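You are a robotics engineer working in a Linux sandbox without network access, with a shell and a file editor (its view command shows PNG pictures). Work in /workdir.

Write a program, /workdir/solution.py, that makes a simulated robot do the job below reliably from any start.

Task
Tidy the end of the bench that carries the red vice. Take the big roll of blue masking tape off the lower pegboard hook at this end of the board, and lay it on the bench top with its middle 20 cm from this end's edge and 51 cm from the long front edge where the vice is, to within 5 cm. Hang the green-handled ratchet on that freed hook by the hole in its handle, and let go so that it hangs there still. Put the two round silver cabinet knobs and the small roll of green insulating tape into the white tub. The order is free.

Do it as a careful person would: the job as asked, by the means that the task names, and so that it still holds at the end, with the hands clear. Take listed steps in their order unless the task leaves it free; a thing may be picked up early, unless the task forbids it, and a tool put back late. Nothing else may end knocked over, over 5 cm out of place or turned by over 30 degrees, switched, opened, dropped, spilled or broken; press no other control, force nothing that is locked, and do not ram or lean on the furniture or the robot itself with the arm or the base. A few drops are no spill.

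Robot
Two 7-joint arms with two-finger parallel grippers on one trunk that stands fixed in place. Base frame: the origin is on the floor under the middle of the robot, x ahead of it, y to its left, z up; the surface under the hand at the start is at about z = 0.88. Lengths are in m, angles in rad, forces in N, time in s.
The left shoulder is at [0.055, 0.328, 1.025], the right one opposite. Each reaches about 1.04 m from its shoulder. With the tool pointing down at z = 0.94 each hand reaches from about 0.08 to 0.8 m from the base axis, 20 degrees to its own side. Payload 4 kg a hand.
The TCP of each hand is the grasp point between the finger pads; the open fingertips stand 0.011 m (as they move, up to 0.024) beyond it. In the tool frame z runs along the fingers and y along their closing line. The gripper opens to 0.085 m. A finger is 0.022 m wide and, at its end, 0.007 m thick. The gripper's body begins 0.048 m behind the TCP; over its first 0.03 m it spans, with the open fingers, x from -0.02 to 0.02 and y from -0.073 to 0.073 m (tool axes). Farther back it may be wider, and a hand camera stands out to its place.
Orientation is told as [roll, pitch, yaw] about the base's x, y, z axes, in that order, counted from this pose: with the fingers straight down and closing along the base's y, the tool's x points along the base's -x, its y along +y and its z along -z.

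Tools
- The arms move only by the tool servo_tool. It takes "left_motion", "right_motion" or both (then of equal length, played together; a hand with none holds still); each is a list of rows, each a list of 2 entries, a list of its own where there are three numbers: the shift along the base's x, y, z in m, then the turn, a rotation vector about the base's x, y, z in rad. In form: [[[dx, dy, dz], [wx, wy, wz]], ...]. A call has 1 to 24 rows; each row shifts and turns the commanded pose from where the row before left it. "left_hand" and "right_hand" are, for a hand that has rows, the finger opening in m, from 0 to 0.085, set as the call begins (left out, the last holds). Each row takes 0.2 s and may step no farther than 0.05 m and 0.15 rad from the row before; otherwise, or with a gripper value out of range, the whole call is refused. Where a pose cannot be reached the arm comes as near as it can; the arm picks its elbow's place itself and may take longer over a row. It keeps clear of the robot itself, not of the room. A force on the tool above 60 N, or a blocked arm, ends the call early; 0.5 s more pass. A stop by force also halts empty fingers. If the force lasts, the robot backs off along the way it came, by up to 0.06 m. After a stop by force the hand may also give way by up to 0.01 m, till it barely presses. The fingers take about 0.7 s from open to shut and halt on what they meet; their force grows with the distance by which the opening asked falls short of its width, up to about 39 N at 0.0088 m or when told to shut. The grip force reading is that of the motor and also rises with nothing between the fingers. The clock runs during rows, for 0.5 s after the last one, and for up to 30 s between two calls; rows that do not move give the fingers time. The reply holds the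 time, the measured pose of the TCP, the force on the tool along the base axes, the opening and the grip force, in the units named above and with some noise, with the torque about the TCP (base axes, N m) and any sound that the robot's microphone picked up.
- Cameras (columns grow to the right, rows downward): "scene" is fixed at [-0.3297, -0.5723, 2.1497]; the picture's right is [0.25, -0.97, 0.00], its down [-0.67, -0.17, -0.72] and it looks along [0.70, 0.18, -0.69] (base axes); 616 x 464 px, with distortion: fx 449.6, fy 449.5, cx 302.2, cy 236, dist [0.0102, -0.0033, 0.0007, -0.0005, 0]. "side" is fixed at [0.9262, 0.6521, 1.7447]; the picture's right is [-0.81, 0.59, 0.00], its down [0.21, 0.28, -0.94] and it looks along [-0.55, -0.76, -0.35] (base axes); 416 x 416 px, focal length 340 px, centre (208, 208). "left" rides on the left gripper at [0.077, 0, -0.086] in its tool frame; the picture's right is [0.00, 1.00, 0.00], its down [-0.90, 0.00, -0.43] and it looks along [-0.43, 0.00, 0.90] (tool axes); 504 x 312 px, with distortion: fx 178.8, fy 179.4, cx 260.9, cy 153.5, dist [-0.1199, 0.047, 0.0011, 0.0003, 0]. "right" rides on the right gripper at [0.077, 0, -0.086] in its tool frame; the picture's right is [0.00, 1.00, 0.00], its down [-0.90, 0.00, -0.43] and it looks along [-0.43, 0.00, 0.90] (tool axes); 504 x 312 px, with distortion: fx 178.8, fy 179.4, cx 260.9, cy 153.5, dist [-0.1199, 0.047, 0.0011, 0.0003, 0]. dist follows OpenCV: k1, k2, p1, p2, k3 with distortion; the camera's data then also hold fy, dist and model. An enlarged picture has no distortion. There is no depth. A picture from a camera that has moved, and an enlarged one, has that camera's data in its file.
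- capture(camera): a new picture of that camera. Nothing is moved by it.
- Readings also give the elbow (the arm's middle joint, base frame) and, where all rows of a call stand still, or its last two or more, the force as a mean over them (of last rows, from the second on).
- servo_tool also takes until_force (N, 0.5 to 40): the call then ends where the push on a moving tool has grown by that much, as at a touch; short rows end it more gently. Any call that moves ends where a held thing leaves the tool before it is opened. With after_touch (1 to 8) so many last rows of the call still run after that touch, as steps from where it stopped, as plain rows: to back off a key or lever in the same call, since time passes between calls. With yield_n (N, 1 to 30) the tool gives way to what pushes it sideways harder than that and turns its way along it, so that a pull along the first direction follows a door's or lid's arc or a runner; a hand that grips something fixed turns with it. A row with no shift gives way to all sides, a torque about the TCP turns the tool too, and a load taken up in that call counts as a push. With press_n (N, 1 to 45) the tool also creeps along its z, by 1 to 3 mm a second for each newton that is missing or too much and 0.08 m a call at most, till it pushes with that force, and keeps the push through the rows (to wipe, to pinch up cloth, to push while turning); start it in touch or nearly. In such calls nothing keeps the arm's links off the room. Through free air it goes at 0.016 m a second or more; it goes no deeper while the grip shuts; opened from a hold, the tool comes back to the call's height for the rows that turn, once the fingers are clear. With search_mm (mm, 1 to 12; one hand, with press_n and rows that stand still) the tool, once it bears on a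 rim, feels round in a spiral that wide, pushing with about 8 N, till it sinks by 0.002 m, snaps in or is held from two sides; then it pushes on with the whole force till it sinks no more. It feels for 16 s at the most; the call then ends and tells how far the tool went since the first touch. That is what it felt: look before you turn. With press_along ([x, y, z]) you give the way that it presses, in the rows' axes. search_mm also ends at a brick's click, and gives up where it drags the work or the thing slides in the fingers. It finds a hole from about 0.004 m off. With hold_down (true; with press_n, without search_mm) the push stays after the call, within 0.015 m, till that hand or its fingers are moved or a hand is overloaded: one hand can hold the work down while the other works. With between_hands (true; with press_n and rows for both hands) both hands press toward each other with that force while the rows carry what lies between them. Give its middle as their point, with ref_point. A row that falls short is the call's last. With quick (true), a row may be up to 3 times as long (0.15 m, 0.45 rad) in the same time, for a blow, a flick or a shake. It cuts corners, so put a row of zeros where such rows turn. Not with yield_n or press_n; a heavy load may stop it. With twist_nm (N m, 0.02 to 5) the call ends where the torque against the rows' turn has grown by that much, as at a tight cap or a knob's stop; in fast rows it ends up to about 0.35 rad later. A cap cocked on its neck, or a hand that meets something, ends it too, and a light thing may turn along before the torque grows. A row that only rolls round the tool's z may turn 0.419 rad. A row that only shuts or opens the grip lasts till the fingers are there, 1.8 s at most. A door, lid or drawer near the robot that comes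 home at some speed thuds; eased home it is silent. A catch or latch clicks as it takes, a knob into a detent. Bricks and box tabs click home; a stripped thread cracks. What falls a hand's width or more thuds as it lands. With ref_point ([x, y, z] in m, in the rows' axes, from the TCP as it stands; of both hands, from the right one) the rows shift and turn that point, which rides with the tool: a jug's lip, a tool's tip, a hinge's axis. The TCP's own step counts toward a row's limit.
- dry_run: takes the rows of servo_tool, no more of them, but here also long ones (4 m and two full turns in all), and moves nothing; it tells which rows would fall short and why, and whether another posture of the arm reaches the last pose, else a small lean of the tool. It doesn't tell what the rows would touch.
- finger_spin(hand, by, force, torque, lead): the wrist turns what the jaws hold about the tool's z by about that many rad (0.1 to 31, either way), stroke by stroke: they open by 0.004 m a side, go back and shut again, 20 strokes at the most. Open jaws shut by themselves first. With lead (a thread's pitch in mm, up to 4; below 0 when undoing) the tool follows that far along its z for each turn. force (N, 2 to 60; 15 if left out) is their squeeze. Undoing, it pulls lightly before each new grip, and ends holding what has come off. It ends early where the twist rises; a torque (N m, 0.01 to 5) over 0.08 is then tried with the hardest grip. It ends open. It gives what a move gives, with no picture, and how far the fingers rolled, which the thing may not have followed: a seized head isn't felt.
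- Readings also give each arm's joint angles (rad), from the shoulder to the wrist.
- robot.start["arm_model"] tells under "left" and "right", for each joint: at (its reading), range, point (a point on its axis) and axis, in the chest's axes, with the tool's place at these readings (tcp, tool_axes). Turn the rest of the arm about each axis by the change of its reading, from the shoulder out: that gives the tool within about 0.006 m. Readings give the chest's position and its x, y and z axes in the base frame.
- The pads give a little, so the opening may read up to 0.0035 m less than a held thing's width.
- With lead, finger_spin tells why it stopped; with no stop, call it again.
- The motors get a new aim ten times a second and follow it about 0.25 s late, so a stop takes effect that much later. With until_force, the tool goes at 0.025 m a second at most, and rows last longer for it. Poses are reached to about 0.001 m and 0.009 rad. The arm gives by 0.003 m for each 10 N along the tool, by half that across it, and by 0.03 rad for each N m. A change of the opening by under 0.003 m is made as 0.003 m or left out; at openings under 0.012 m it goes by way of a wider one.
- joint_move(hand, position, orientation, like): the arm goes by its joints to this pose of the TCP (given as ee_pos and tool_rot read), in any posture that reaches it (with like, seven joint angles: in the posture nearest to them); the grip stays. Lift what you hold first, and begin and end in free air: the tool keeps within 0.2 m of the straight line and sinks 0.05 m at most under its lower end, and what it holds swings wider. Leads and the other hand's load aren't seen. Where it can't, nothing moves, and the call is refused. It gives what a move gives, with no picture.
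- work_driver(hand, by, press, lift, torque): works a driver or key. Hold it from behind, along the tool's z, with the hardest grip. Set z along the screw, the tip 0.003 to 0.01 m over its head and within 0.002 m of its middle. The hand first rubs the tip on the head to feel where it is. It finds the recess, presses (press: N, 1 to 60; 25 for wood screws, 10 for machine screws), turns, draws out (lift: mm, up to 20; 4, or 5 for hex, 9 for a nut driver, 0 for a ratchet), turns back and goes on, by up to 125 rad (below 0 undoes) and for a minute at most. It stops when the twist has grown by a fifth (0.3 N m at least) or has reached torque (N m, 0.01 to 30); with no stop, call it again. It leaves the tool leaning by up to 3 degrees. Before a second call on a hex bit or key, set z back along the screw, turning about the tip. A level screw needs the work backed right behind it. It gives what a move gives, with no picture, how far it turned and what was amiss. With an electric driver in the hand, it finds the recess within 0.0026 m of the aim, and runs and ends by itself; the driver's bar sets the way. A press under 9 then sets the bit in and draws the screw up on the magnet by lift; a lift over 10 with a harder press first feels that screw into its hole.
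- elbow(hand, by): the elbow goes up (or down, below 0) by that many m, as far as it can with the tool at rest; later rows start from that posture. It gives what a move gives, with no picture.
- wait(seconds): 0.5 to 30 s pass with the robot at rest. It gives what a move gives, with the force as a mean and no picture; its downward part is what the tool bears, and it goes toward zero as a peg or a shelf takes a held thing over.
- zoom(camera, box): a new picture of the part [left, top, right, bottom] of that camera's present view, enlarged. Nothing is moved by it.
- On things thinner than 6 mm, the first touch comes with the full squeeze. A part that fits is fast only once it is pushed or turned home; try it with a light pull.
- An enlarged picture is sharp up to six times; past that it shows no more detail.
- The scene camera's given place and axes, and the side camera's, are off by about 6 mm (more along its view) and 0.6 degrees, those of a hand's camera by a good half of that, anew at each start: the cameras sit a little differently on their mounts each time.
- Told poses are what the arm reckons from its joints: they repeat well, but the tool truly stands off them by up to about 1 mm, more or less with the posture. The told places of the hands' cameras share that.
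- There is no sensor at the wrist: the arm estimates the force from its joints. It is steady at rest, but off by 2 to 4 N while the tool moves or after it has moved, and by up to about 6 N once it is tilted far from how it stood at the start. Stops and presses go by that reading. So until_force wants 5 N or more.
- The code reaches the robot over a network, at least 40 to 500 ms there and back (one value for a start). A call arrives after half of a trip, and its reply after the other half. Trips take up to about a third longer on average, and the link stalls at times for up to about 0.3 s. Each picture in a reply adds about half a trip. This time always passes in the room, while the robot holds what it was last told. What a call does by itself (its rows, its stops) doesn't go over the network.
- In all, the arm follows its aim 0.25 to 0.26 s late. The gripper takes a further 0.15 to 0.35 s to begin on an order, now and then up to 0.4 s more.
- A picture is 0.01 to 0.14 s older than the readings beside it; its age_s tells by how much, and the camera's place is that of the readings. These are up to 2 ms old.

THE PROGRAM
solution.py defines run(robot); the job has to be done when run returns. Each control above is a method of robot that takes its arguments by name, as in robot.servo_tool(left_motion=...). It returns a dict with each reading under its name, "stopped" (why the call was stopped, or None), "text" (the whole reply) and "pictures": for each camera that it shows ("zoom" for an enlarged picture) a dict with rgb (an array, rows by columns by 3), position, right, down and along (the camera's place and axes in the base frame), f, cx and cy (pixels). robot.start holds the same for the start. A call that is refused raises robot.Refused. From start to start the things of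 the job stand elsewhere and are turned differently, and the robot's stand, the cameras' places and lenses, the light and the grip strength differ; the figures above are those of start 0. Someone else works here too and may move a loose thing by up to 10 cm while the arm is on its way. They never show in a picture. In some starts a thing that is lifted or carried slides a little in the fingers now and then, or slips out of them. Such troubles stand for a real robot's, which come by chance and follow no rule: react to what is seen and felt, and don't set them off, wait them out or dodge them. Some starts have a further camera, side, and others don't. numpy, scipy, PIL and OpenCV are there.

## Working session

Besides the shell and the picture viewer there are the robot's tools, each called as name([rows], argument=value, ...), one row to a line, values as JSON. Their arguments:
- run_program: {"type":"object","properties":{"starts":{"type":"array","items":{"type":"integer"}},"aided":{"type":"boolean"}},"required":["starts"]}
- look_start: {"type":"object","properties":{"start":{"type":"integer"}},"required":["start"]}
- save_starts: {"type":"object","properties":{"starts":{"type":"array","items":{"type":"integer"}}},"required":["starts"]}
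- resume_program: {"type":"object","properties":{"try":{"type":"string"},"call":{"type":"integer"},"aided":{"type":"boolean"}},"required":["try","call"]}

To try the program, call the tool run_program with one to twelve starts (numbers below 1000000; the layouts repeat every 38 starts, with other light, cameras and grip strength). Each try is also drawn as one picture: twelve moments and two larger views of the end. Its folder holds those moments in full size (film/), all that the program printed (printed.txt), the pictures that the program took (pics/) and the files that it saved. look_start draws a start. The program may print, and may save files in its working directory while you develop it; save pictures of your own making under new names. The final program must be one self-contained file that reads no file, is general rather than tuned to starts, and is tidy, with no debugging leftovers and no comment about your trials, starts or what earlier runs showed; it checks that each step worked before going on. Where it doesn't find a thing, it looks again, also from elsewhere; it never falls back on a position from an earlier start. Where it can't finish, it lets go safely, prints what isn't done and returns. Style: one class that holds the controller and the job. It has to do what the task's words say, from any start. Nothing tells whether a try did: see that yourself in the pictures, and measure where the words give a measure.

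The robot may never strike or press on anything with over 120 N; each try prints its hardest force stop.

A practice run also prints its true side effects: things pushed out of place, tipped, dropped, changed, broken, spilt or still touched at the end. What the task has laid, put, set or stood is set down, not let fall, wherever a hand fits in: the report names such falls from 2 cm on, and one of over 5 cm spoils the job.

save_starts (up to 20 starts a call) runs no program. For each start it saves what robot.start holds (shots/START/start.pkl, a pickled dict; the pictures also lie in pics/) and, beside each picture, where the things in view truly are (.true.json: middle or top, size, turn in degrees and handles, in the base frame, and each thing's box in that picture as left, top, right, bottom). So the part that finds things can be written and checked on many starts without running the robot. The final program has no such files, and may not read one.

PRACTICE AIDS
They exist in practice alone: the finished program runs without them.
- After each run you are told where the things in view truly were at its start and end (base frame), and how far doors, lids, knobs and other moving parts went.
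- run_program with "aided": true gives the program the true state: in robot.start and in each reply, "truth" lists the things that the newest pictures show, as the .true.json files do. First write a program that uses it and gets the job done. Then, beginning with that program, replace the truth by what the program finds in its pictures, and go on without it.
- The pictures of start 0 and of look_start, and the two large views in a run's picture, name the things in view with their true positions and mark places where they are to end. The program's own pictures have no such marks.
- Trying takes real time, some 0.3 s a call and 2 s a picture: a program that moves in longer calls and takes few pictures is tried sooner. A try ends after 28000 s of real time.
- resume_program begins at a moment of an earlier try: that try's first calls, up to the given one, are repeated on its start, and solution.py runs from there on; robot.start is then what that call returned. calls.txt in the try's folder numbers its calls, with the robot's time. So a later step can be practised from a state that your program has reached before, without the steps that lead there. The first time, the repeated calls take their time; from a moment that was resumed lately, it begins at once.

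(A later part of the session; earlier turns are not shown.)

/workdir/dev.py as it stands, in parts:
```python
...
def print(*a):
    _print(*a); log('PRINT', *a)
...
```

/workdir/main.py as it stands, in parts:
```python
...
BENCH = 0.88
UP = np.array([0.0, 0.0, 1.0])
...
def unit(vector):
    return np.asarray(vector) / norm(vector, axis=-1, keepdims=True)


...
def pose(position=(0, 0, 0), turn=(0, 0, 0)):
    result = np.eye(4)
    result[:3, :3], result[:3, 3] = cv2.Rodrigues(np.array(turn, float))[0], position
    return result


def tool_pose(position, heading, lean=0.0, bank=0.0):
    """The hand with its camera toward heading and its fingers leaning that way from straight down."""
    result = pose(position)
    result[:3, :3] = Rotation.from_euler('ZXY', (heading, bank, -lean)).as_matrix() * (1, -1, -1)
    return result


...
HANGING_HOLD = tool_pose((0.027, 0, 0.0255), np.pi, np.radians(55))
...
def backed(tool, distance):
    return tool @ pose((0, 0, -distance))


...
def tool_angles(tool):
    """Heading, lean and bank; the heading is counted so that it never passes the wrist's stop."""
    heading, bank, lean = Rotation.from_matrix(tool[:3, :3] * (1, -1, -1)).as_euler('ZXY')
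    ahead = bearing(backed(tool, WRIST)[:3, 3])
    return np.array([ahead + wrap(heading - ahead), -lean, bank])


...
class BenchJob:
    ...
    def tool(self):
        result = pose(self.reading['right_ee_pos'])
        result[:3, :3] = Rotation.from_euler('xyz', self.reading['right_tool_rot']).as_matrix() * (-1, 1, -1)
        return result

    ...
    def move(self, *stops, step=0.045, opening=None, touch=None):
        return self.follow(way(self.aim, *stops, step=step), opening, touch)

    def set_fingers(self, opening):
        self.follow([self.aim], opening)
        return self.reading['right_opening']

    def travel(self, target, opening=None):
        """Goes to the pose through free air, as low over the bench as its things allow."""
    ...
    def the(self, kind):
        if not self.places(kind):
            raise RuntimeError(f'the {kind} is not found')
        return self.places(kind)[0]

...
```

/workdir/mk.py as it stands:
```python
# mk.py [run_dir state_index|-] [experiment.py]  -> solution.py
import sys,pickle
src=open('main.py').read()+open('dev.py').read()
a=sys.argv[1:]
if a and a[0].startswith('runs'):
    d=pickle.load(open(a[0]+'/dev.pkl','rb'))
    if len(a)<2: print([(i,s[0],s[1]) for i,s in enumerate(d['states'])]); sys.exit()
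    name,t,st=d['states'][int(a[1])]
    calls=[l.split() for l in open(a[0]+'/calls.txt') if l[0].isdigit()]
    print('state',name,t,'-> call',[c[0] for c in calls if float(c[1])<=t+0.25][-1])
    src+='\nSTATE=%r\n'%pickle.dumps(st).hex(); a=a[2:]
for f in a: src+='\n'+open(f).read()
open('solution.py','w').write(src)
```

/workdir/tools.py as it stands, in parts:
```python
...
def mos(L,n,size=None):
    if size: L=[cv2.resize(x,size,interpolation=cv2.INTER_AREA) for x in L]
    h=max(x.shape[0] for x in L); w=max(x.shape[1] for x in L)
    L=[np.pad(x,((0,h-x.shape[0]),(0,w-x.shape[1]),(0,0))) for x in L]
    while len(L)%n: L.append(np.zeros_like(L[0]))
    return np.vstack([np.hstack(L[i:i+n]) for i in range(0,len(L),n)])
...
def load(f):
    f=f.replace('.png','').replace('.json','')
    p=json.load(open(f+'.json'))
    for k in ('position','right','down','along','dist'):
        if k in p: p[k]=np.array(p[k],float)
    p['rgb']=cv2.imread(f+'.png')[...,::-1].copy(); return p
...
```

```bash
cd /workdir && cat runs/029_start4/log.txt | cut -c1-200 | head; cat > dv.py <<'E'
# dv.py run idx idx ... -> tmp.png of dev views
import pickle,sys,cv2
from tools import mos
d=pickle.load(open(f'runs/{sys.argv[1]}/dev.pkl','rb'))
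L=[d['views'][int(i)]['rgb'][...,::-1].copy() for i in sys.argv[2:]]
for im,i in zip(L,sys.argv[2:]): cv2.putText(im,i,(3,14),0,0.5,(0,255,255),1)
cv2.imwrite('tmp.png',mos(L,min(len(L),3 if len(L)>4 else 2)))
E
python3 dv.py 029_start4 0; cp tmp.png tmp1.png; python3 dv.py 028_start4 90 ; python3 -c "
import cv2,numpy as np
cv2.imwrite('tmp.png',np.hstack([cv2.imread('tmp1.png'),cv2.imread('tmp.png')]))"
```

```text
  mv t=589.7 (0.5038 -0.4796 0.9636) hlb [-89.0, 55.0, 0.0] err [0.1 0.5 0.7] w 0.0399 F [2.0, -3.6, -0.1] q [0.3, 0.6, 0.0, 1.8, 1.0, 1.2, -2.4] el 1.37  
  mv t=595.4 (0.5050 -0.5623 0.9069) hlb [-89.0, 55.0, 0.0] err [ 0.3 -0.3  1.4] w 0.0399 F [2.2, -0.8, 0.3] q [0.1, 0.7, 0.1, 1.9, 1.1, 1.0, -2.4] el 1.35  
  mv t=597.0 (0.5054 -0.5621 0.9071) hlb [-89.0, 55.0, -0.0] err [ 0.7 -0.1  1.6] w 0.0164 F [1.2, -1.6, -0.5] q [0.1, 0.7, 0.1, 1.9, 1.1, 1.0, -2.4] el 1.35  
  mv t=599.2 (0.5041 -0.4794 0.9640) hlb [-89.0, 55.0, 0.0] err [0.4 0.7 1.1] w 0.0164 F [2.6, -4.0, -3.9] q [0.3, 0.6, 0.1, 1.8, 1.0, 1.2, -2.4] el 1.37  
TRACE cap view 0 0.99 (0.5081 -0.6083 0.9560) shift [  2.6 -14.4   6.2]
PRINT Traceback (most recent call last):
  File "solution.py", line 1186, in run
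    try: (EXPERIMENT or Dev.work)(job)
         ~~~~~~~~~~~~~~~~~~~~~~~~^^^^^
  File "solution.py", line 1202, in EXPERIMENT
```

View /workdir/tmp.png

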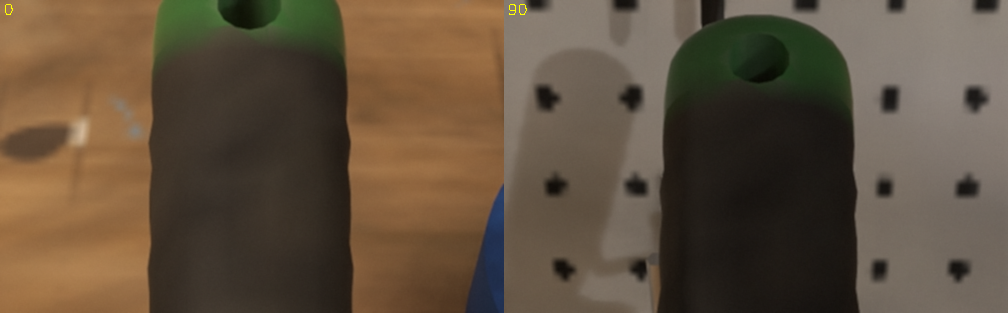

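```bash
cd /workdir && cat > e.py <<'E'
def EXPERIMENT(j):
    j.reading=j.robot.wait(seconds=0.5); j.aim=j.tool()
    def tr(tag):
        r=j.robot.capture(camera='right'); th=r['truth']; th=th['things'] if isinstance(th,dict) else th
        t=[t for t in th if t['name']=='ratchet'][0]
        h=unit(np.subtract(t['centre'],t['handles'][0])); print(tag,t['centre'],'tilt',t['tilt'],'head down' if h[2]<0 else 'head up',t['yaw'],'lean %.0f'%np.degrees(tool_angles(j.tool())[1]),'z %.4f'%j.tool()[2,3])
        return pose((*t['centre'][:2],BENCH),np.radians(t['yaw'])%np.pi*UP)
    for x,z in ((0.033,0.0275),(0.041,0.0275),(0.049,0.0275),(0.056,0.0275)):
        place=tr('lies')
        H=tool_pose((x,0,z),np.pi,np.radians(55)); T=place@H
        j.travel(backed(T,0.1),0.04); j.move(T); j.set_fingers(0); print(x,j.reading['right_opening'],(j.tool()-T)[2,3]); j.move(pose(0.06*UP)@T,step=0.02)
        j.robot.wait(seconds=5); tr('  lifted')
        for w in (0.0150,0.0160):
            j.set_fingers(0.0105 if w==0.015 else 0.0135); j.robot.wait(seconds=2); tr('  loose %.4f F %.0f'%(j.reading['right_opening'],j.reading['right_gripper_force']))
        j.move(T,touch=10); j.set_fingers(0.04); j.move(backed(T,0.1))
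E
python3 mk.py runs/028_start4 22 e.py
```

```text
state pick ratchet 585.1 -> call 225
```

resume_program(try="runs/028_start4", call=225, aided=true)

```text
start 4: the program ran to its end; ended at 588 s after 3 calls; force stops 0; side effects: none; picture: runs/030_start4/film.png
truly, at the start (base frame, m): masking tape middle [0.402, -0.794, 1.591], turned -11.0 degrees; ratchet middle [0.439, -0.361, 0.896], turned -135.0 degrees; bottom right pegboard hook top [0.402, -0.761, 1.629], turned 180.0 degrees; insulating tape middle [0.599, -0.154, 0.889], turned -118.0 degrees; weighing tub inside top [0.753, -0.268, 0.883], turned 97.0 degrees; cabinet knob middle [0.231, -0.399, 0.892], turned 2.0 degrees; cabinet knob middle [0.225, -0.304, 0.892], turned -5.0 degrees; vice jaw middle [0.34, -0.097, 0.958], slid to 0.0 (shut 0.0, open 0.064); vice screw handle middle [0.316, -0.007, 0.93], turned to 0.0 degrees (shut 0.0, open 3840.0); bench grinder wheels middle [0.77, -0.43, 1.005], turned to 0.0 degrees (shut 0.0, open 180.0); weighing tub middle [0.753, -0.268, 0.905], turned 97.0 degrees
truly, at the end (base frame, m): 
truly, parts that move: vice jaw slides from 0 (shut) to 64 (open) mm: 0 at the start, 0 to 0 on the way, 0 at the end; vice screw handle turns from 0 (shut) to 3840 (open) degrees: 0 at the start, 0 to 0 on the way, 0 at the end; bench grinder wheels turns from 0 (shut) to 180 (open) degrees: 0 at the start, 0 to 0 on the way, 0 at the end
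Traceback (most recent call last):
  File "solution.py", line 1186, in run
    try: (EXPERIMENT or Dev.work)(job)
         ~~~~~~~~~~~~~~~~~~~~~~~~^^^^^
  File "solution.py", line 1200, in EXPERIMENT
    place=tr('lies')
  File "solution.py", line 1196, in tr
    t=[t for t in th if t['name']=='ratchet'][0]
      ~~~~~~~~~~~~~~~~~~~~~~~~~~~~~~~~~~~~~~~^^^
IndexError: list index out of range
```

```bash
cd /workdir && python3 - <<'E'
s=open('e.py').read()
s=s.replace("    for x,z in (","    j.travel(backed(j.the('ratchet')@HANGING_HOLD,0.12),0.04)\n    for x,z in (")
s=s.replace("t=[t for t in th if t['name']=='ratchet'][0]","t=[t for t in th if t['name']=='ratchet']\n        if not t: print(tag,'unseen'); return j.the('ratchet')\n        t=t[0]")
open('e.py','w').write(s)
E
python3 mk.py runs/028_start4 22 e.py
```

```text
state pick ratchet 585.1 -> call 225
```

resume_program(try="runs/028_start4", call=225, aided=true)

```text
start 4: the program ran to its end; ended at 709 s after 67 calls; force stops 0; side effects: none; picture: runs/031_start4/film.png
truly, at the start (base frame, m): masking tape middle [0.402, -0.794, 1.591], turned -11.0 degrees; ratchet middle [0.439, -0.361, 0.896], turned -135.0 degrees; bottom right pegboard hook top [0.402, -0.761, 1.629], turned 180.0 degrees; insulating tape middle [0.599, -0.154, 0.889], turned -118.0 degrees; weighing tub inside top [0.753, -0.268, 0.883], turned 97.0 degrees; cabinet knob middle [0.231, -0.399, 0.892], turned 2.0 degrees; cabinet knob middle [0.225, -0.304, 0.892], turned -5.0 degrees; vice jaw middle [0.34, -0.097, 0.958], slid to 0.0 (shut 0.0, open 0.064); vice screw handle middle [0.316, -0.007, 0.93], turned to 0.0 degrees (shut 0.0, open 3840.0); bench grinder wheels middle [0.77, -0.43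, 1.005], turned to 0.0 degrees (shut 0.0, open 180.0); weighing tub middle [0.753, -0.268, 0.905], turned 97.0 degrees
truly, at the end (base frame, m): 
truly, parts that move: vice jaw slides from 0 (shut) to 64 (open) mm: 0 at the start, 0 to 0 on the way, 0 at the end; vice screw handle turns from 0 (shut) to 3840 (open) degrees: 0 at the start, 0 to 0 on the way, 0 at the end; bench grinder wheels turns from 0 (shut) to 180 (open) degrees: 0 at the start, 0 to 0 on the way, 0 at the end
lies unseen
0.033 0.0157 0.0014000000000000679
  lifted unseen
  loose 0.0157 F 22 unseen
  loose 0.0157 F 22 unseen
lies unseen
0.041 0.015 0.0015000000000000568
  lifted unseen
  loose 0.0150 F 22 unseen
  loose 0.0150 F 21 unseen
lies unseen
0.049 0.0147 0.000500000000000056
  lifted unseen
  loose 0.0147 F 22 unseen
  loose 0.0143 F 22 unseen
lies unseen
0.056 0.0143 0.000500000000000056
  lifted unseen
  loose 0.0143 F 22 unseen
  loose 0.0136 F 0 unseen
```

```bash
cd /workdir && wc -l main.py dev.py && sed -n 1,420p main.py
```

```text
 1114 main.py
   74 dev.py
 1188 total
"""Tidies the end of the workbench with the right arm and its hand camera.

Poses are 4 x 4 matrices in the base frame. A thing's own frame lies in its underside. A solid is
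(shape, low corner, high corner); its shape is 'box', or the axis 'x' or 'z' of a cylinder.
"""
import itertools
from collections import Counter

import cv2
import numpy as np
from numpy.linalg import inv, norm
from scipy.optimize import least_squares
from scipy.spatial.transform import Rotation

BENCH = 0.88
UP = np.array([0.0, 0.0, 1.0])
SHOULDER = np.array([0.055, -0.328, 1.025])
UPPER_ARM, FOREARM, WRIST = 0.421, 0.314, 0.31
TO_BOARD = -np.pi / 2
HOVER = 0.10
EYE_HEIGHT = 0.39
TRIES = 6
ROUNDS = 20
COUNTS = {'tub': 1, 'ratchet': 1, 'roll': 1, 'tape': 1, 'knob': 2}

# Where the camera surveys the bench from: x, y, how far aside of that it looks, and the hand's heading.
STATIONS = [(0.46, -0.40, 0, 0, 1.0), (0.46, -0.22, 0, 0, TO_BOARD), (0.30, -0.22, 0, 0, TO_BOARD),
            (0.30, -0.40, 0, 0, TO_BOARD), (0.30, -0.58, 0, -0.06, TO_BOARD),
            (0.44, -0.57, 0.02, -0.07, TO_BOARD), (0.56, -0.55, 0.06, -0.08, TO_BOARD),
            (0.60, -0.40, 0.06, 0, TO_BOARD), (0.61, -0.22, 0.07, 0, TO_BOARD), (0.46, -0.40, 0, 0, TO_BOARD)]
MORE_STATIONS = [(0.54, -0.30, 0.1, -0.06, 0), (0.62, -0.12, 0.15, -0.15, -0.6), (0.44, -0.12, 0, -0.1, -0.8),
                 (0.24, -0.30, 0, 0, -0.8), (0.26, -0.54, 0, -0.16, -1.2), (0.42, -0.54, 0.05, -0.2, -1.2),
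                 (0.56, -0.56, 0.2, -0.12, -0.6)]

# Measured from the corner where the bench top's end edge meets its front edge.
ROLL_GOAL = np.array([0.20, -0.51, 0.0])
ROLL_AREA = np.array([0.20, -0.672, 0.71])
PRONG_AREA = np.array([0.202, -0.615, 0.767])
PRONG_SLOPE = np.radians(65.8)
FURNITURE = [
    ('box', (0.080, -0.172, 0.000), (0.200, 0.000, 0.015)),    # vice: foot, body, jaws, screw
    ('box', (0.105, -0.170, 0.000), (0.175, -0.065, 0.080)),
    ('box', (0.085, -0.068, 0.050), (0.195, 0.005, 0.140)),
    ('box', (0.060, 0.000, 0.010), (0.220, 0.140, 0.090)),
    ('box', (0.495, -0.390, 0.000), (0.645, -0.250, 0.055)),   # grinder: foot, switch, rest, post, shield
    ('box', (0.550, -0.250, 0.010), (0.590, -0.232, 0.045)),
    ('box', (0.400, -0.240, 0.089), (0.460, -0.204, 0.106)),
    ('box', (0.422, -0.230, 0.055), (0.438, -0.212, 0.100)),
    ('box', (0.393, -0.275, 0.190), (0.467, -0.242, 0.225)),
    ('x', (0.407, -0.415, 0.030), (0.453, -0.225, 0.220)),     # its near wheel, motor, far wheel
    ('x', (0.453, -0.382, 0.063), (0.687, -0.258, 0.187)),
    ('x', (0.680, -0.440, 0.005), (0.740, -0.200, 0.245)),
    ('box', (-0.100, -0.800, 0.000), (1.000, -0.700, 1.200)),  # wall and pegboard
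]

SOLIDS = {
    'tape': [('z', (-0.031, -0.031, 0), (0.031, 0.031, 0.019))],
    'roll': [('z', (-0.056, -0.056, 0), (0.056, 0.056, 0.025))],
    'knob': [('z', (-0.016, -0.016, 0), (0.016, 0.016, 0.012)),
             ('z', (-0.011, -0.011, 0.012), (0.011, 0.011, 0.025))],
    'tub': [('box', (-0.069, -0.055, 0), (-0.062, 0.055, 0.05)),
            ('box', (0.062, -0.055, 0), (0.069, 0.055, 0.05)),
            ('box', (-0.065, -0.055, 0), (0.065, -0.052, 0.05)),
            ('box', (-0.065, 0.052, 0), (0.065, 0.055, 0.05))],
    'ratchet': [('box', (-0.1, -0.0145, 0), (0.004, 0.0145, 0.022)),
                ('box', (0.004, -0.007, 0.005), (0.067, 0.007, 0.017)),
                ('z', (0.0665, -0.0165, 0), (0.0995, 0.0165, 0.032))],
}
TUB_FLOOR = 0.003
TUB_SPOTS = {'tape': ((0, 0.014, 0.027), (0, 0.008, 0.016)),
             'knob': ((0, 0.015, 0.027, 0.041), (0, 0.017, 0.031))}
RELEASE_HEIGHTS = (0, 0.005, 0.01, 0.015)

# How things look: (cue, height, weight, outline, sizes). Outlines are 'band' (inner and outer
# radius), 'bar' (two ends and half width), 'rim' (half sides, outside, and thickness), and for
# edges 'circle' (centre and radius), 'sides' (two ends and half width) and 'frame' (half sides).
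LOOKS = {
    'tape': [('green', 0.019, 1.0, 'band', (0.020, 0.030)),
             ('green', 0.019, -0.7, 'band', (0.012, 0.0195)),
             ('green', 0.019, -0.3, 'band', (0.032, 0.036))],
    'roll': [('blue', 0.025, 1.0, 'band', (0.041, 0.056)),
             ('blue', 0.025, -0.6, 'band', (0.033, 0.041)),
             ('blue', 0.025, -0.4, 'band', (0.056, 0.064))],
    'knob': [('grey', 0.012, 0.3, 'band', (0, 0.015)),
             ('grey', 0.006, -0.2, 'band', (0.019, 0.024)),
             ('edge', 0.025, 0.45, 'circle', (0, 0.008)),
             ('edge', 0.007, 0.45, 'circle', (0, 0.0158))],
    'tub': [('pale', 0.05, 0.7, 'rim', (0.066, 0.055, 0.008)),
            ('pale', 0.05, -0.5, 'rim', (0.076, 0.062, 0.007)),
            ('edge', 0.05, 0.4, 'frame', (0.069, 0.055)),
            ('edge', 0.05, 0.2, 'frame', (0.062, 0.052))],
    'ratchet': [('green', 0.0195, 0.25, 'bar', (-0.098, -0.083, 0.012)),
                ('green', 0.0195, 0.35, 'bar', (-0.0215, 0.0035, 0.0105)),
                ('green', 0.0195, -0.3, 'bar', (-0.0825, -0.0215, 0.02)),
                ('dark', 0.0195, 0.3, 'bar', (-0.0825, -0.0215, 0.013)),
                ('edge', 0.011, 0.3, 'circle', (0.083, 0.0163)),
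                ('edge', 0.011, 0.2, 'sides', (0.006, 0.06, 0.007))],
}
RADIUS = {'tape': 0.036, 'roll': 0.064, 'knob': 0.025, 'tub': 0.096, 'ratchet': 0.105}
SYMMETRY = {'tub': np.pi, 'ratchet': 2 * np.pi}
CLOSE_MATCH = {'tape': 0.45, 'roll': 0.45, 'knob': 0.45, 'tub': 0.55, 'ratchet': 0.6}
MATCH = {'tape': 0.5, 'roll': 0.5, 'knob': 0.55, 'tub': 0.8, 'ratchet': 0.78}

# Half outlines: the prongs' upturned tips from their tops down, and the ratchet's handle from its hole.
PRONG_GAP = 0.0223
PRONG_STROKES = [[(0.0087, -0.017), (0.0087, -0.0008), (0.0112, 0), (0.0136, -0.0008), (0.0136, -0.017)]]
HANDLE_STROKES = [[(0, 0.0215), (0.0041, 0.0211), (0.0078, 0.0195), (0.0108, 0.0168), (0.0129, 0.0135),
                   (0.0141, 0.0098), (0.0145, 0.006), (0.01465, 0.003), (0.01465, -0.01)]]

# Finger openings: on the way in, the least and most while holding, and on letting go.
OPENINGS = {'tape': (0.030, 0.009, 0.023, 0.026), 'roll': (0.042, 0.012, 0.026, 0.036),
            'knob': (0.041, 0.026, 0.036, 0.037), 'ratchet': (0.040, 0.009, 0.021, 0.032)}


def unit(vector):
    return np.asarray(vector) / norm(vector, axis=-1, keepdims=True)


def ramp(value, start, end):
    return np.clip((value - start) / (end - start), 0, 1)


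def wrap(angle):
    return (angle + np.pi) % (2 * np.pi) - np.pi


def pose(position=(0, 0, 0), turn=(0, 0, 0)):
    result = np.eye(4)
    result[:3, :3], result[:3, 3] = cv2.Rodrigues(np.array(turn, float))[0], position
    return result


def tool_pose(position, heading, lean=0.0, bank=0.0):
    """The hand with its camera toward heading and its fingers leaning that way from straight down."""
    result = pose(position)
    result[:3, :3] = Rotation.from_euler('ZXY', (heading, bank, -lean)).as_matrix() * (1, -1, -1)
    return result


# The ratchet is hung with the hand leaning over its head, so that the camera sees the hole.
HANGING_HOLD = tool_pose((0.027, 0, 0.0255), np.pi, np.radians(55))
HOLE = pose((-0.0875, 0, 0.011))


def backed(tool, distance):
    return tool @ pose((0, 0, -distance))


def apply(frame, points):
    return np.asarray(points) @ np.swapaxes(frame[..., :3, :3], -1, -2) + frame[..., None, :3, 3]


def turn_between(start, end):
    return Rotation.from_matrix(end[:3, :3] @ start[:3, :3].T).as_rotvec()


def bearing(position):
    return np.arctan2(position[1] - SHOULDER[1], position[0] - SHOULDER[0])


def tool_angles(tool):
    """Heading, lean and bank; the heading is counted so that it never passes the wrist's stop."""
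    heading, bank, lean = Rotation.from_matrix(tool[:3, :3] * (1, -1, -1)).as_euler('ZXY')
    ahead = bearing(backed(tool, WRIST)[:3, 3])
    return np.array([ahead + wrap(heading - ahead), -lean, bank])


def way(*stops, step=0.045):
    """Poses a servo row apart that lead through the stops."""
    poses = []
    for start, end in zip(stops, stops[1:]):
        a, b = (np.r_[stop[:3, 3], tool_angles(stop)] for stop in (start, end))
        rows = 1 + int(max(norm((b - a)[:3]) / step, abs(b - a)[3:].sum() / 0.14))
        poses += [tool_pose(p[:3], *p[3:]) for p in np.linspace(a, b, rows + 1)[1:]]
    return poses


def skin(solids, spacing):
    """Points all over the solids' surfaces, and their middles."""
    clouds = []
    for shape, low, high in solids:
        half = np.subtract(high, low) / 2
        points = np.array(list(itertools.product(
            *(np.linspace(-1, 1, 2 + int(2 * abs(h) / spacing)) for h in half))))
        points = points[abs(points).max(1) == 1]
        if shape != 'box':
            across = np.arange(3) != 'xyz'.index(shape)
            square = points[:, across]
            points[:, across] *= (abs(square).max(1) / (norm(square, axis=1) + 1e-9))[:, None]
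        clouds.append(low + half * (1 + np.vstack([points, np.zeros(3)])))
    return np.vstack(clouds)


def distance(points, solid):
    """Signed distance of each point from the solid."""
    shape, low, high = solid
    half = np.subtract(high, low, dtype=np.float32) / 2
    x, y, z = (abs(points[..., i] - (low[i] + half[i])) for i in range(3))
    if shape == 'x':
        beyond = x - half[0], np.hypot(y, z) - half[1]
    elif shape == 'z':
        beyond = np.hypot(x, y) - half[0], z - half[2]
    else:
        beyond = x - half[0], y - half[1], z - half[2]
    return np.sqrt(sum(np.maximum(b, 0) ** 2 for b in beyond)) + np.minimum(np.max(beyond, axis=0), 0)


def fingertip(opening):
    return np.interp(opening, (0.016, 0.05, 0.085), (0.024, 0.020, 0.011))


def fingers(opening):
    """The solids of both fingers in the tool's frame."""
    tip, pad = fingertip(opening), opening / 2
    parts = [(0.011, pad, pad + 0.0075, tip - 0.006, tip),
             (0.011, pad, pad + 0.014, tip - 0.042, tip - 0.006),
             (0.020, pad, pad + 0.031, -0.06, tip - 0.043)]
    return [('box', (-x, side * inner, back), (x, side * outer, front))
            for x, inner, outer, back, front in parts for side in (-1, 1)]


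def hand_points(opening):
    palm = [('box', (-0.02, -0.068, -0.095), (0.02, 0.068, -0.055)),
            ('box', (-0.054, -0.016, -0.122), (0.098, 0.016, -0.084)),
            ('box', (0.035, -0.046, -0.165), (0.077, 0.046, -0.137)),
            ('z', (-0.045, -0.045, -0.36), (0.045, 0.045, -0.085))]
    return np.vstack([skin(fingers(opening)[:4], 0.012), skin(fingers(opening)[4:], 0.021),
                      skin(palm, 0.032)])


def elbow_up(tool):
    """The highest place of the elbow for this pose of the tool, and that of the wrist."""
    wrist = backed(tool, WRIST)[:3, 3]
    span, along = norm(wrist - SHOULDER), unit(wrist - SHOULDER)
    cos = np.clip((UPPER_ARM ** 2 + span ** 2 - FOREARM ** 2) / (2 * UPPER_ARM * span), -1, 1)
    return SHOULDER + UPPER_ARM * (along * cos + unit(UP - along * along[2]) * np.sqrt(1 - cos ** 2)), wrist


def reachable(tool, slack=0.0):
    elbow, wrist = elbow_up(tool)
    return (0.26 - slack < norm(wrist - SHOULDER) < 0.712 + slack
            and unit(wrist - elbow) @ tool[:3, 2] > np.cos(1.93 + 6 * slack)
            and abs(tool_angles(tool)[0] - bearing(wrist)) < 2.5 + 20 * slack)


def project(view, points):
    local = (np.asarray(points) - view['camera'][:3, 3]) @ view['camera'][:3, :3]
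    return view['centre'] + view['f'] * local[..., :2] / np.maximum(local[..., 2:], 1e-3)


def sample(view, image, points, outside=0.0):
    pixels = project(view, points).astype(np.float32)
    return cv2.remap(image, pixels[..., 0], pixels[..., 1], cv2.INTER_LINEAR, borderValue=(outside,) * 4)


def cue(colour, name, cell):
    """How well each cell of a map of log colours shows the cue; edges carry twice their direction."""
    r, g, b = np.moveaxis(colour, -1, 0)
    if name == 'green':
        return ramp(g - (r + b) / 2, 0.13, 0.28) * ramp(g - r, -0.15, 0)
    if name == 'blue':
        return ramp(b - np.maximum(r, g), 0, 0.3)
    if name == 'edge':
        slope = (cv2.Sobel(colour, cv2.CV_32F, 1, 0) + 1j * cv2.Sobel(colour, cv2.CV_32F, 0, 1)) / 8
        return (slope ** 2).sum(2) / ((abs(slope) ** 2).sum(2) + 0.6 * cell)
    neutral = ramp(r - b, 0.7, 0.45) * ramp(g - r, 0.1, 0)
    return neutral * {'grey': ramp(g - r, -0.5, -0.35), 'dark': ramp(g, 4.35, 3.95),
                      'pale': ramp(g, 3.7, 4.3)}[name]


def template(outline, sizes, u, v, cell):
    """The outline's weight at the places u, v of the thing's frame."""
    def inside(depth):
        return ramp(depth, -cell / 2, cell / 2)

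    def line(offset):
        return np.exp(-0.5 * (offset / max(0.0008, 0.6 * cell)) ** 2)

    a, b, c = (*sizes, 0)[:3]
    if outline == 'band':
        return inside(np.minimum(np.hypot(u, v) - a, b - np.hypot(u, v)))
    if outline == 'bar':
        return inside(np.minimum(u - a, b - u)) * inside(c - abs(v))
    if outline == 'rim':
        depth = np.minimum(a - abs(u), b - abs(v))
        return inside(np.minimum(depth, c - depth))
    if outline == 'circle':
        return line(np.hypot(u - a, v) - b) * np.exp(2j * np.arctan2(v, u - a))
    if outline == 'sides':
        return -line(abs(v) - c) * inside(np.minimum(u - a, b - u))
    return line(abs(u) - a) * inside(b - abs(v)) - line(abs(v) - b) * inside(a - abs(u))


class BenchJob:
    """The controller and the job. A step that goes wrong raises RuntimeError and is taken up anew."""

    def __init__(self, robot):
        self.robot = robot
        self.reading = robot.start
        self.aim = self.tool()
        self.opening = self.reading['right_opening']
        self.lens = robot.start['pictures']['right']
        self.lens_pose = inv(self.aim) @ self.camera_pose(self.lens)
        self.mount = np.eye(4)      # the camera's true pose in its told one
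        self.cast = np.zeros(3)     # its colour cast
        self.corner = None          # of the bench top
        self.things = []            # (kind, pose) of what lies on the bench
        self.in_tub = []            # (kind, pose in the tub's frame)
        self.held = None            # (kind, the tool's pose in the thing's frame)
        self.failed = []            # poses of the tool at which a pick or a put went wrong
        self.roll_down = False
        self.tip = None             # the frame of the prong's tip that the ratchet goes on
        self.hung = None            # the ratchet's pose on the hook

    # ---------------------------------------------------------------- motion

    def tool(self):
        result = pose(self.reading['right_ee_pos'])
        result[:3, :3] = Rotation.from_euler('xyz', self.reading['right_tool_rot']).as_matrix() * (-1, 1, -1)
        return result

    def follow(self, poses, opening=None, touch=None):
        """Servos through the poses; tells whether a touch of that many newtons ended the way."""
        options = {} if touch is None else {'until_force': touch}
        if opening is not None:
            self.opening = options['right_hand'] = float(opening)
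        for first in range(0, len(poses), 24):
            part = [self.aim] + poses[first:first + 24]
            rows = [[(b - a)[:3, 3].tolist(), turn_between(a, b).tolist()] for a, b in zip(part, part[1:])]
            self.reading = self.robot.servo_tool(right_motion=rows, **options)
            stopped = self.reading['stopped']
            short = norm((self.tool() - part[-1])[:3, 3]) > 0.012 or norm(turn_between(self.tool(), part[-1])) > 0.06
            self.aim = self.tool() if stopped or short else part[-1]
            if self.held and (self.reading['right_opening'] < 0.004 or 'left the tool' in (stopped or '')):
                kind, self.held = self.held[0], None
                raise RuntimeError(f'the {kind} slipped from the fingers')
            if stopped and touch is None:
                raise RuntimeError(f'the arm was stopped: {stopped}')
            if stopped:
                return True
            if short:
                raise RuntimeError('the arm fell short of its aim')
        return False

    def move(self, *stops, step=0.045, opening=None, touch=None):
        return self.follow(way(self.aim, *stops, step=step), opening, touch)

    def set_fingers(self, opening):
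        self.follow([self.aim], opening)
        return self.reading['right_opening']

    def travel(self, target, opening=None):
        """Goes to the pose through free air, as low over the bench as its things allow."""
        def lifted(tool, height, slant):
            rise = max(0, height - tool[2, 3])
            steep = slant and tool[2, 2] < -0.8
            return backed(tool, -rise / tool[2, 2]) if steep else pose(rise * UP) @ tool

        def routes():
            for height, slant in itertools.product(np.arange(BENCH + 0.1, BENCH + 0.33, 0.04), (True, False)):
                first, last = lifted(self.aim, height, slant), lifted(target, height, slant)
                yield [first, last, target]
                (x0, y0), (x1, y1) = first[:2, 3], last[:2, 3]
                for x, y in ((x0, y1), (x1, y0), (0.42, y0), (0.42, y1)):
                    yield [first, tool_pose((x, y, height), *(tool_angles(first) + tool_angles(last)) / 2), last, target]

        points, obstacles = self.body(self.opening if opening is None else opening, self.held), self.obstacles()
        wanted = min(0.025, 0.9 * self.gaps(np.array([self.aim, target]), points, obstacles).min())
        best = (np.inf, None)
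        for stops in routes():
            poses = way(self.aim, *stops, step=0.02)
            flaw = 0.005 * sum(not reachable(p, 0.01) for p in poses)
            if flaw < best[0]:
                flaw += max(0, wanted - self.gaps(np.array(poses), points, obstacles).min())
                best = min(best, (flaw, stops), key=lambda route: route[0])
            if flaw == 0:
                break
        self.move(*best[1], opening=opening)
        sag = elbow_up(self.aim)[0][2] - self.reading['right_elbow'][2]
        if sag > 0.05:
            self.reading = self.robot.elbow(hand='right', by=float(sag))

    def unwind(self):
        """Brings the arm into its elbow-up posture, high over the middle of the work."""
        home = tool_pose((0.42, -0.38, BENCH + 0.28), TO_BOARD)
        if self.corner is not None:
            self.travel(home)
        ahead = float(bearing(home[:3, 3]))
        self.reading = self.robot.joint_move(
            hand='right', position=home[:3, 3].tolist(),
            orientation=Rotation.from_matrix(home[:3, :3] * (-1, 1, -1)).as_euler('xyz').tolist(),
            like=[ahead, 0.2, 0, 1.4, 0, 1.6, TO_BOARD - ahead])
        self.aim = self.tool()

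    # ---------------------------------------------------------------- sight

    @staticmethod
    def camera_pose(picture):
        result = np.eye(4)
        result[:3] = np.column_stack([picture[key] for key in ('right', 'down', 'along', 'position')])
        return result

    def look(self, target, zoom):
        """An enlarged picture of the hand's camera around the target."""
        lens = self.lens
        local = apply(inv(self.tool() @ self.lens_pose @ self.mount), [target])
        matrix = np.array([[lens['f'], 0, lens['cx']], [0, lens['fy'], lens['cy']], [0, 0, 1.0]])
        pixel = cv2.projectPoints(local, np.zeros(3), np.zeros(3), matrix, np.array(lens['dist'], float))[0]
        size = np.array(lens['rgb'].shape[1::-1])
        half = size // (2 * zoom)
        middle = np.clip(pixel.ravel(), half, size - half).astype(int)
        box = np.r_[middle - half, middle + half].astype(int).tolist()
        picture = self.robot.zoom(camera='right', box=box)['pictures']['zoom']
        cover = [(self.tool(), solid) for solid in fingers(self.reading['right_opening'])]
        if self.held:
            cover += [(self.tool() @ inv(self.held[1]), solid) for solid in SOLIDS[self.held[0]]]
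        return self.view_of(picture, cover)

    def view_of(self, picture, cover):
        told = self.camera_pose(picture)
```

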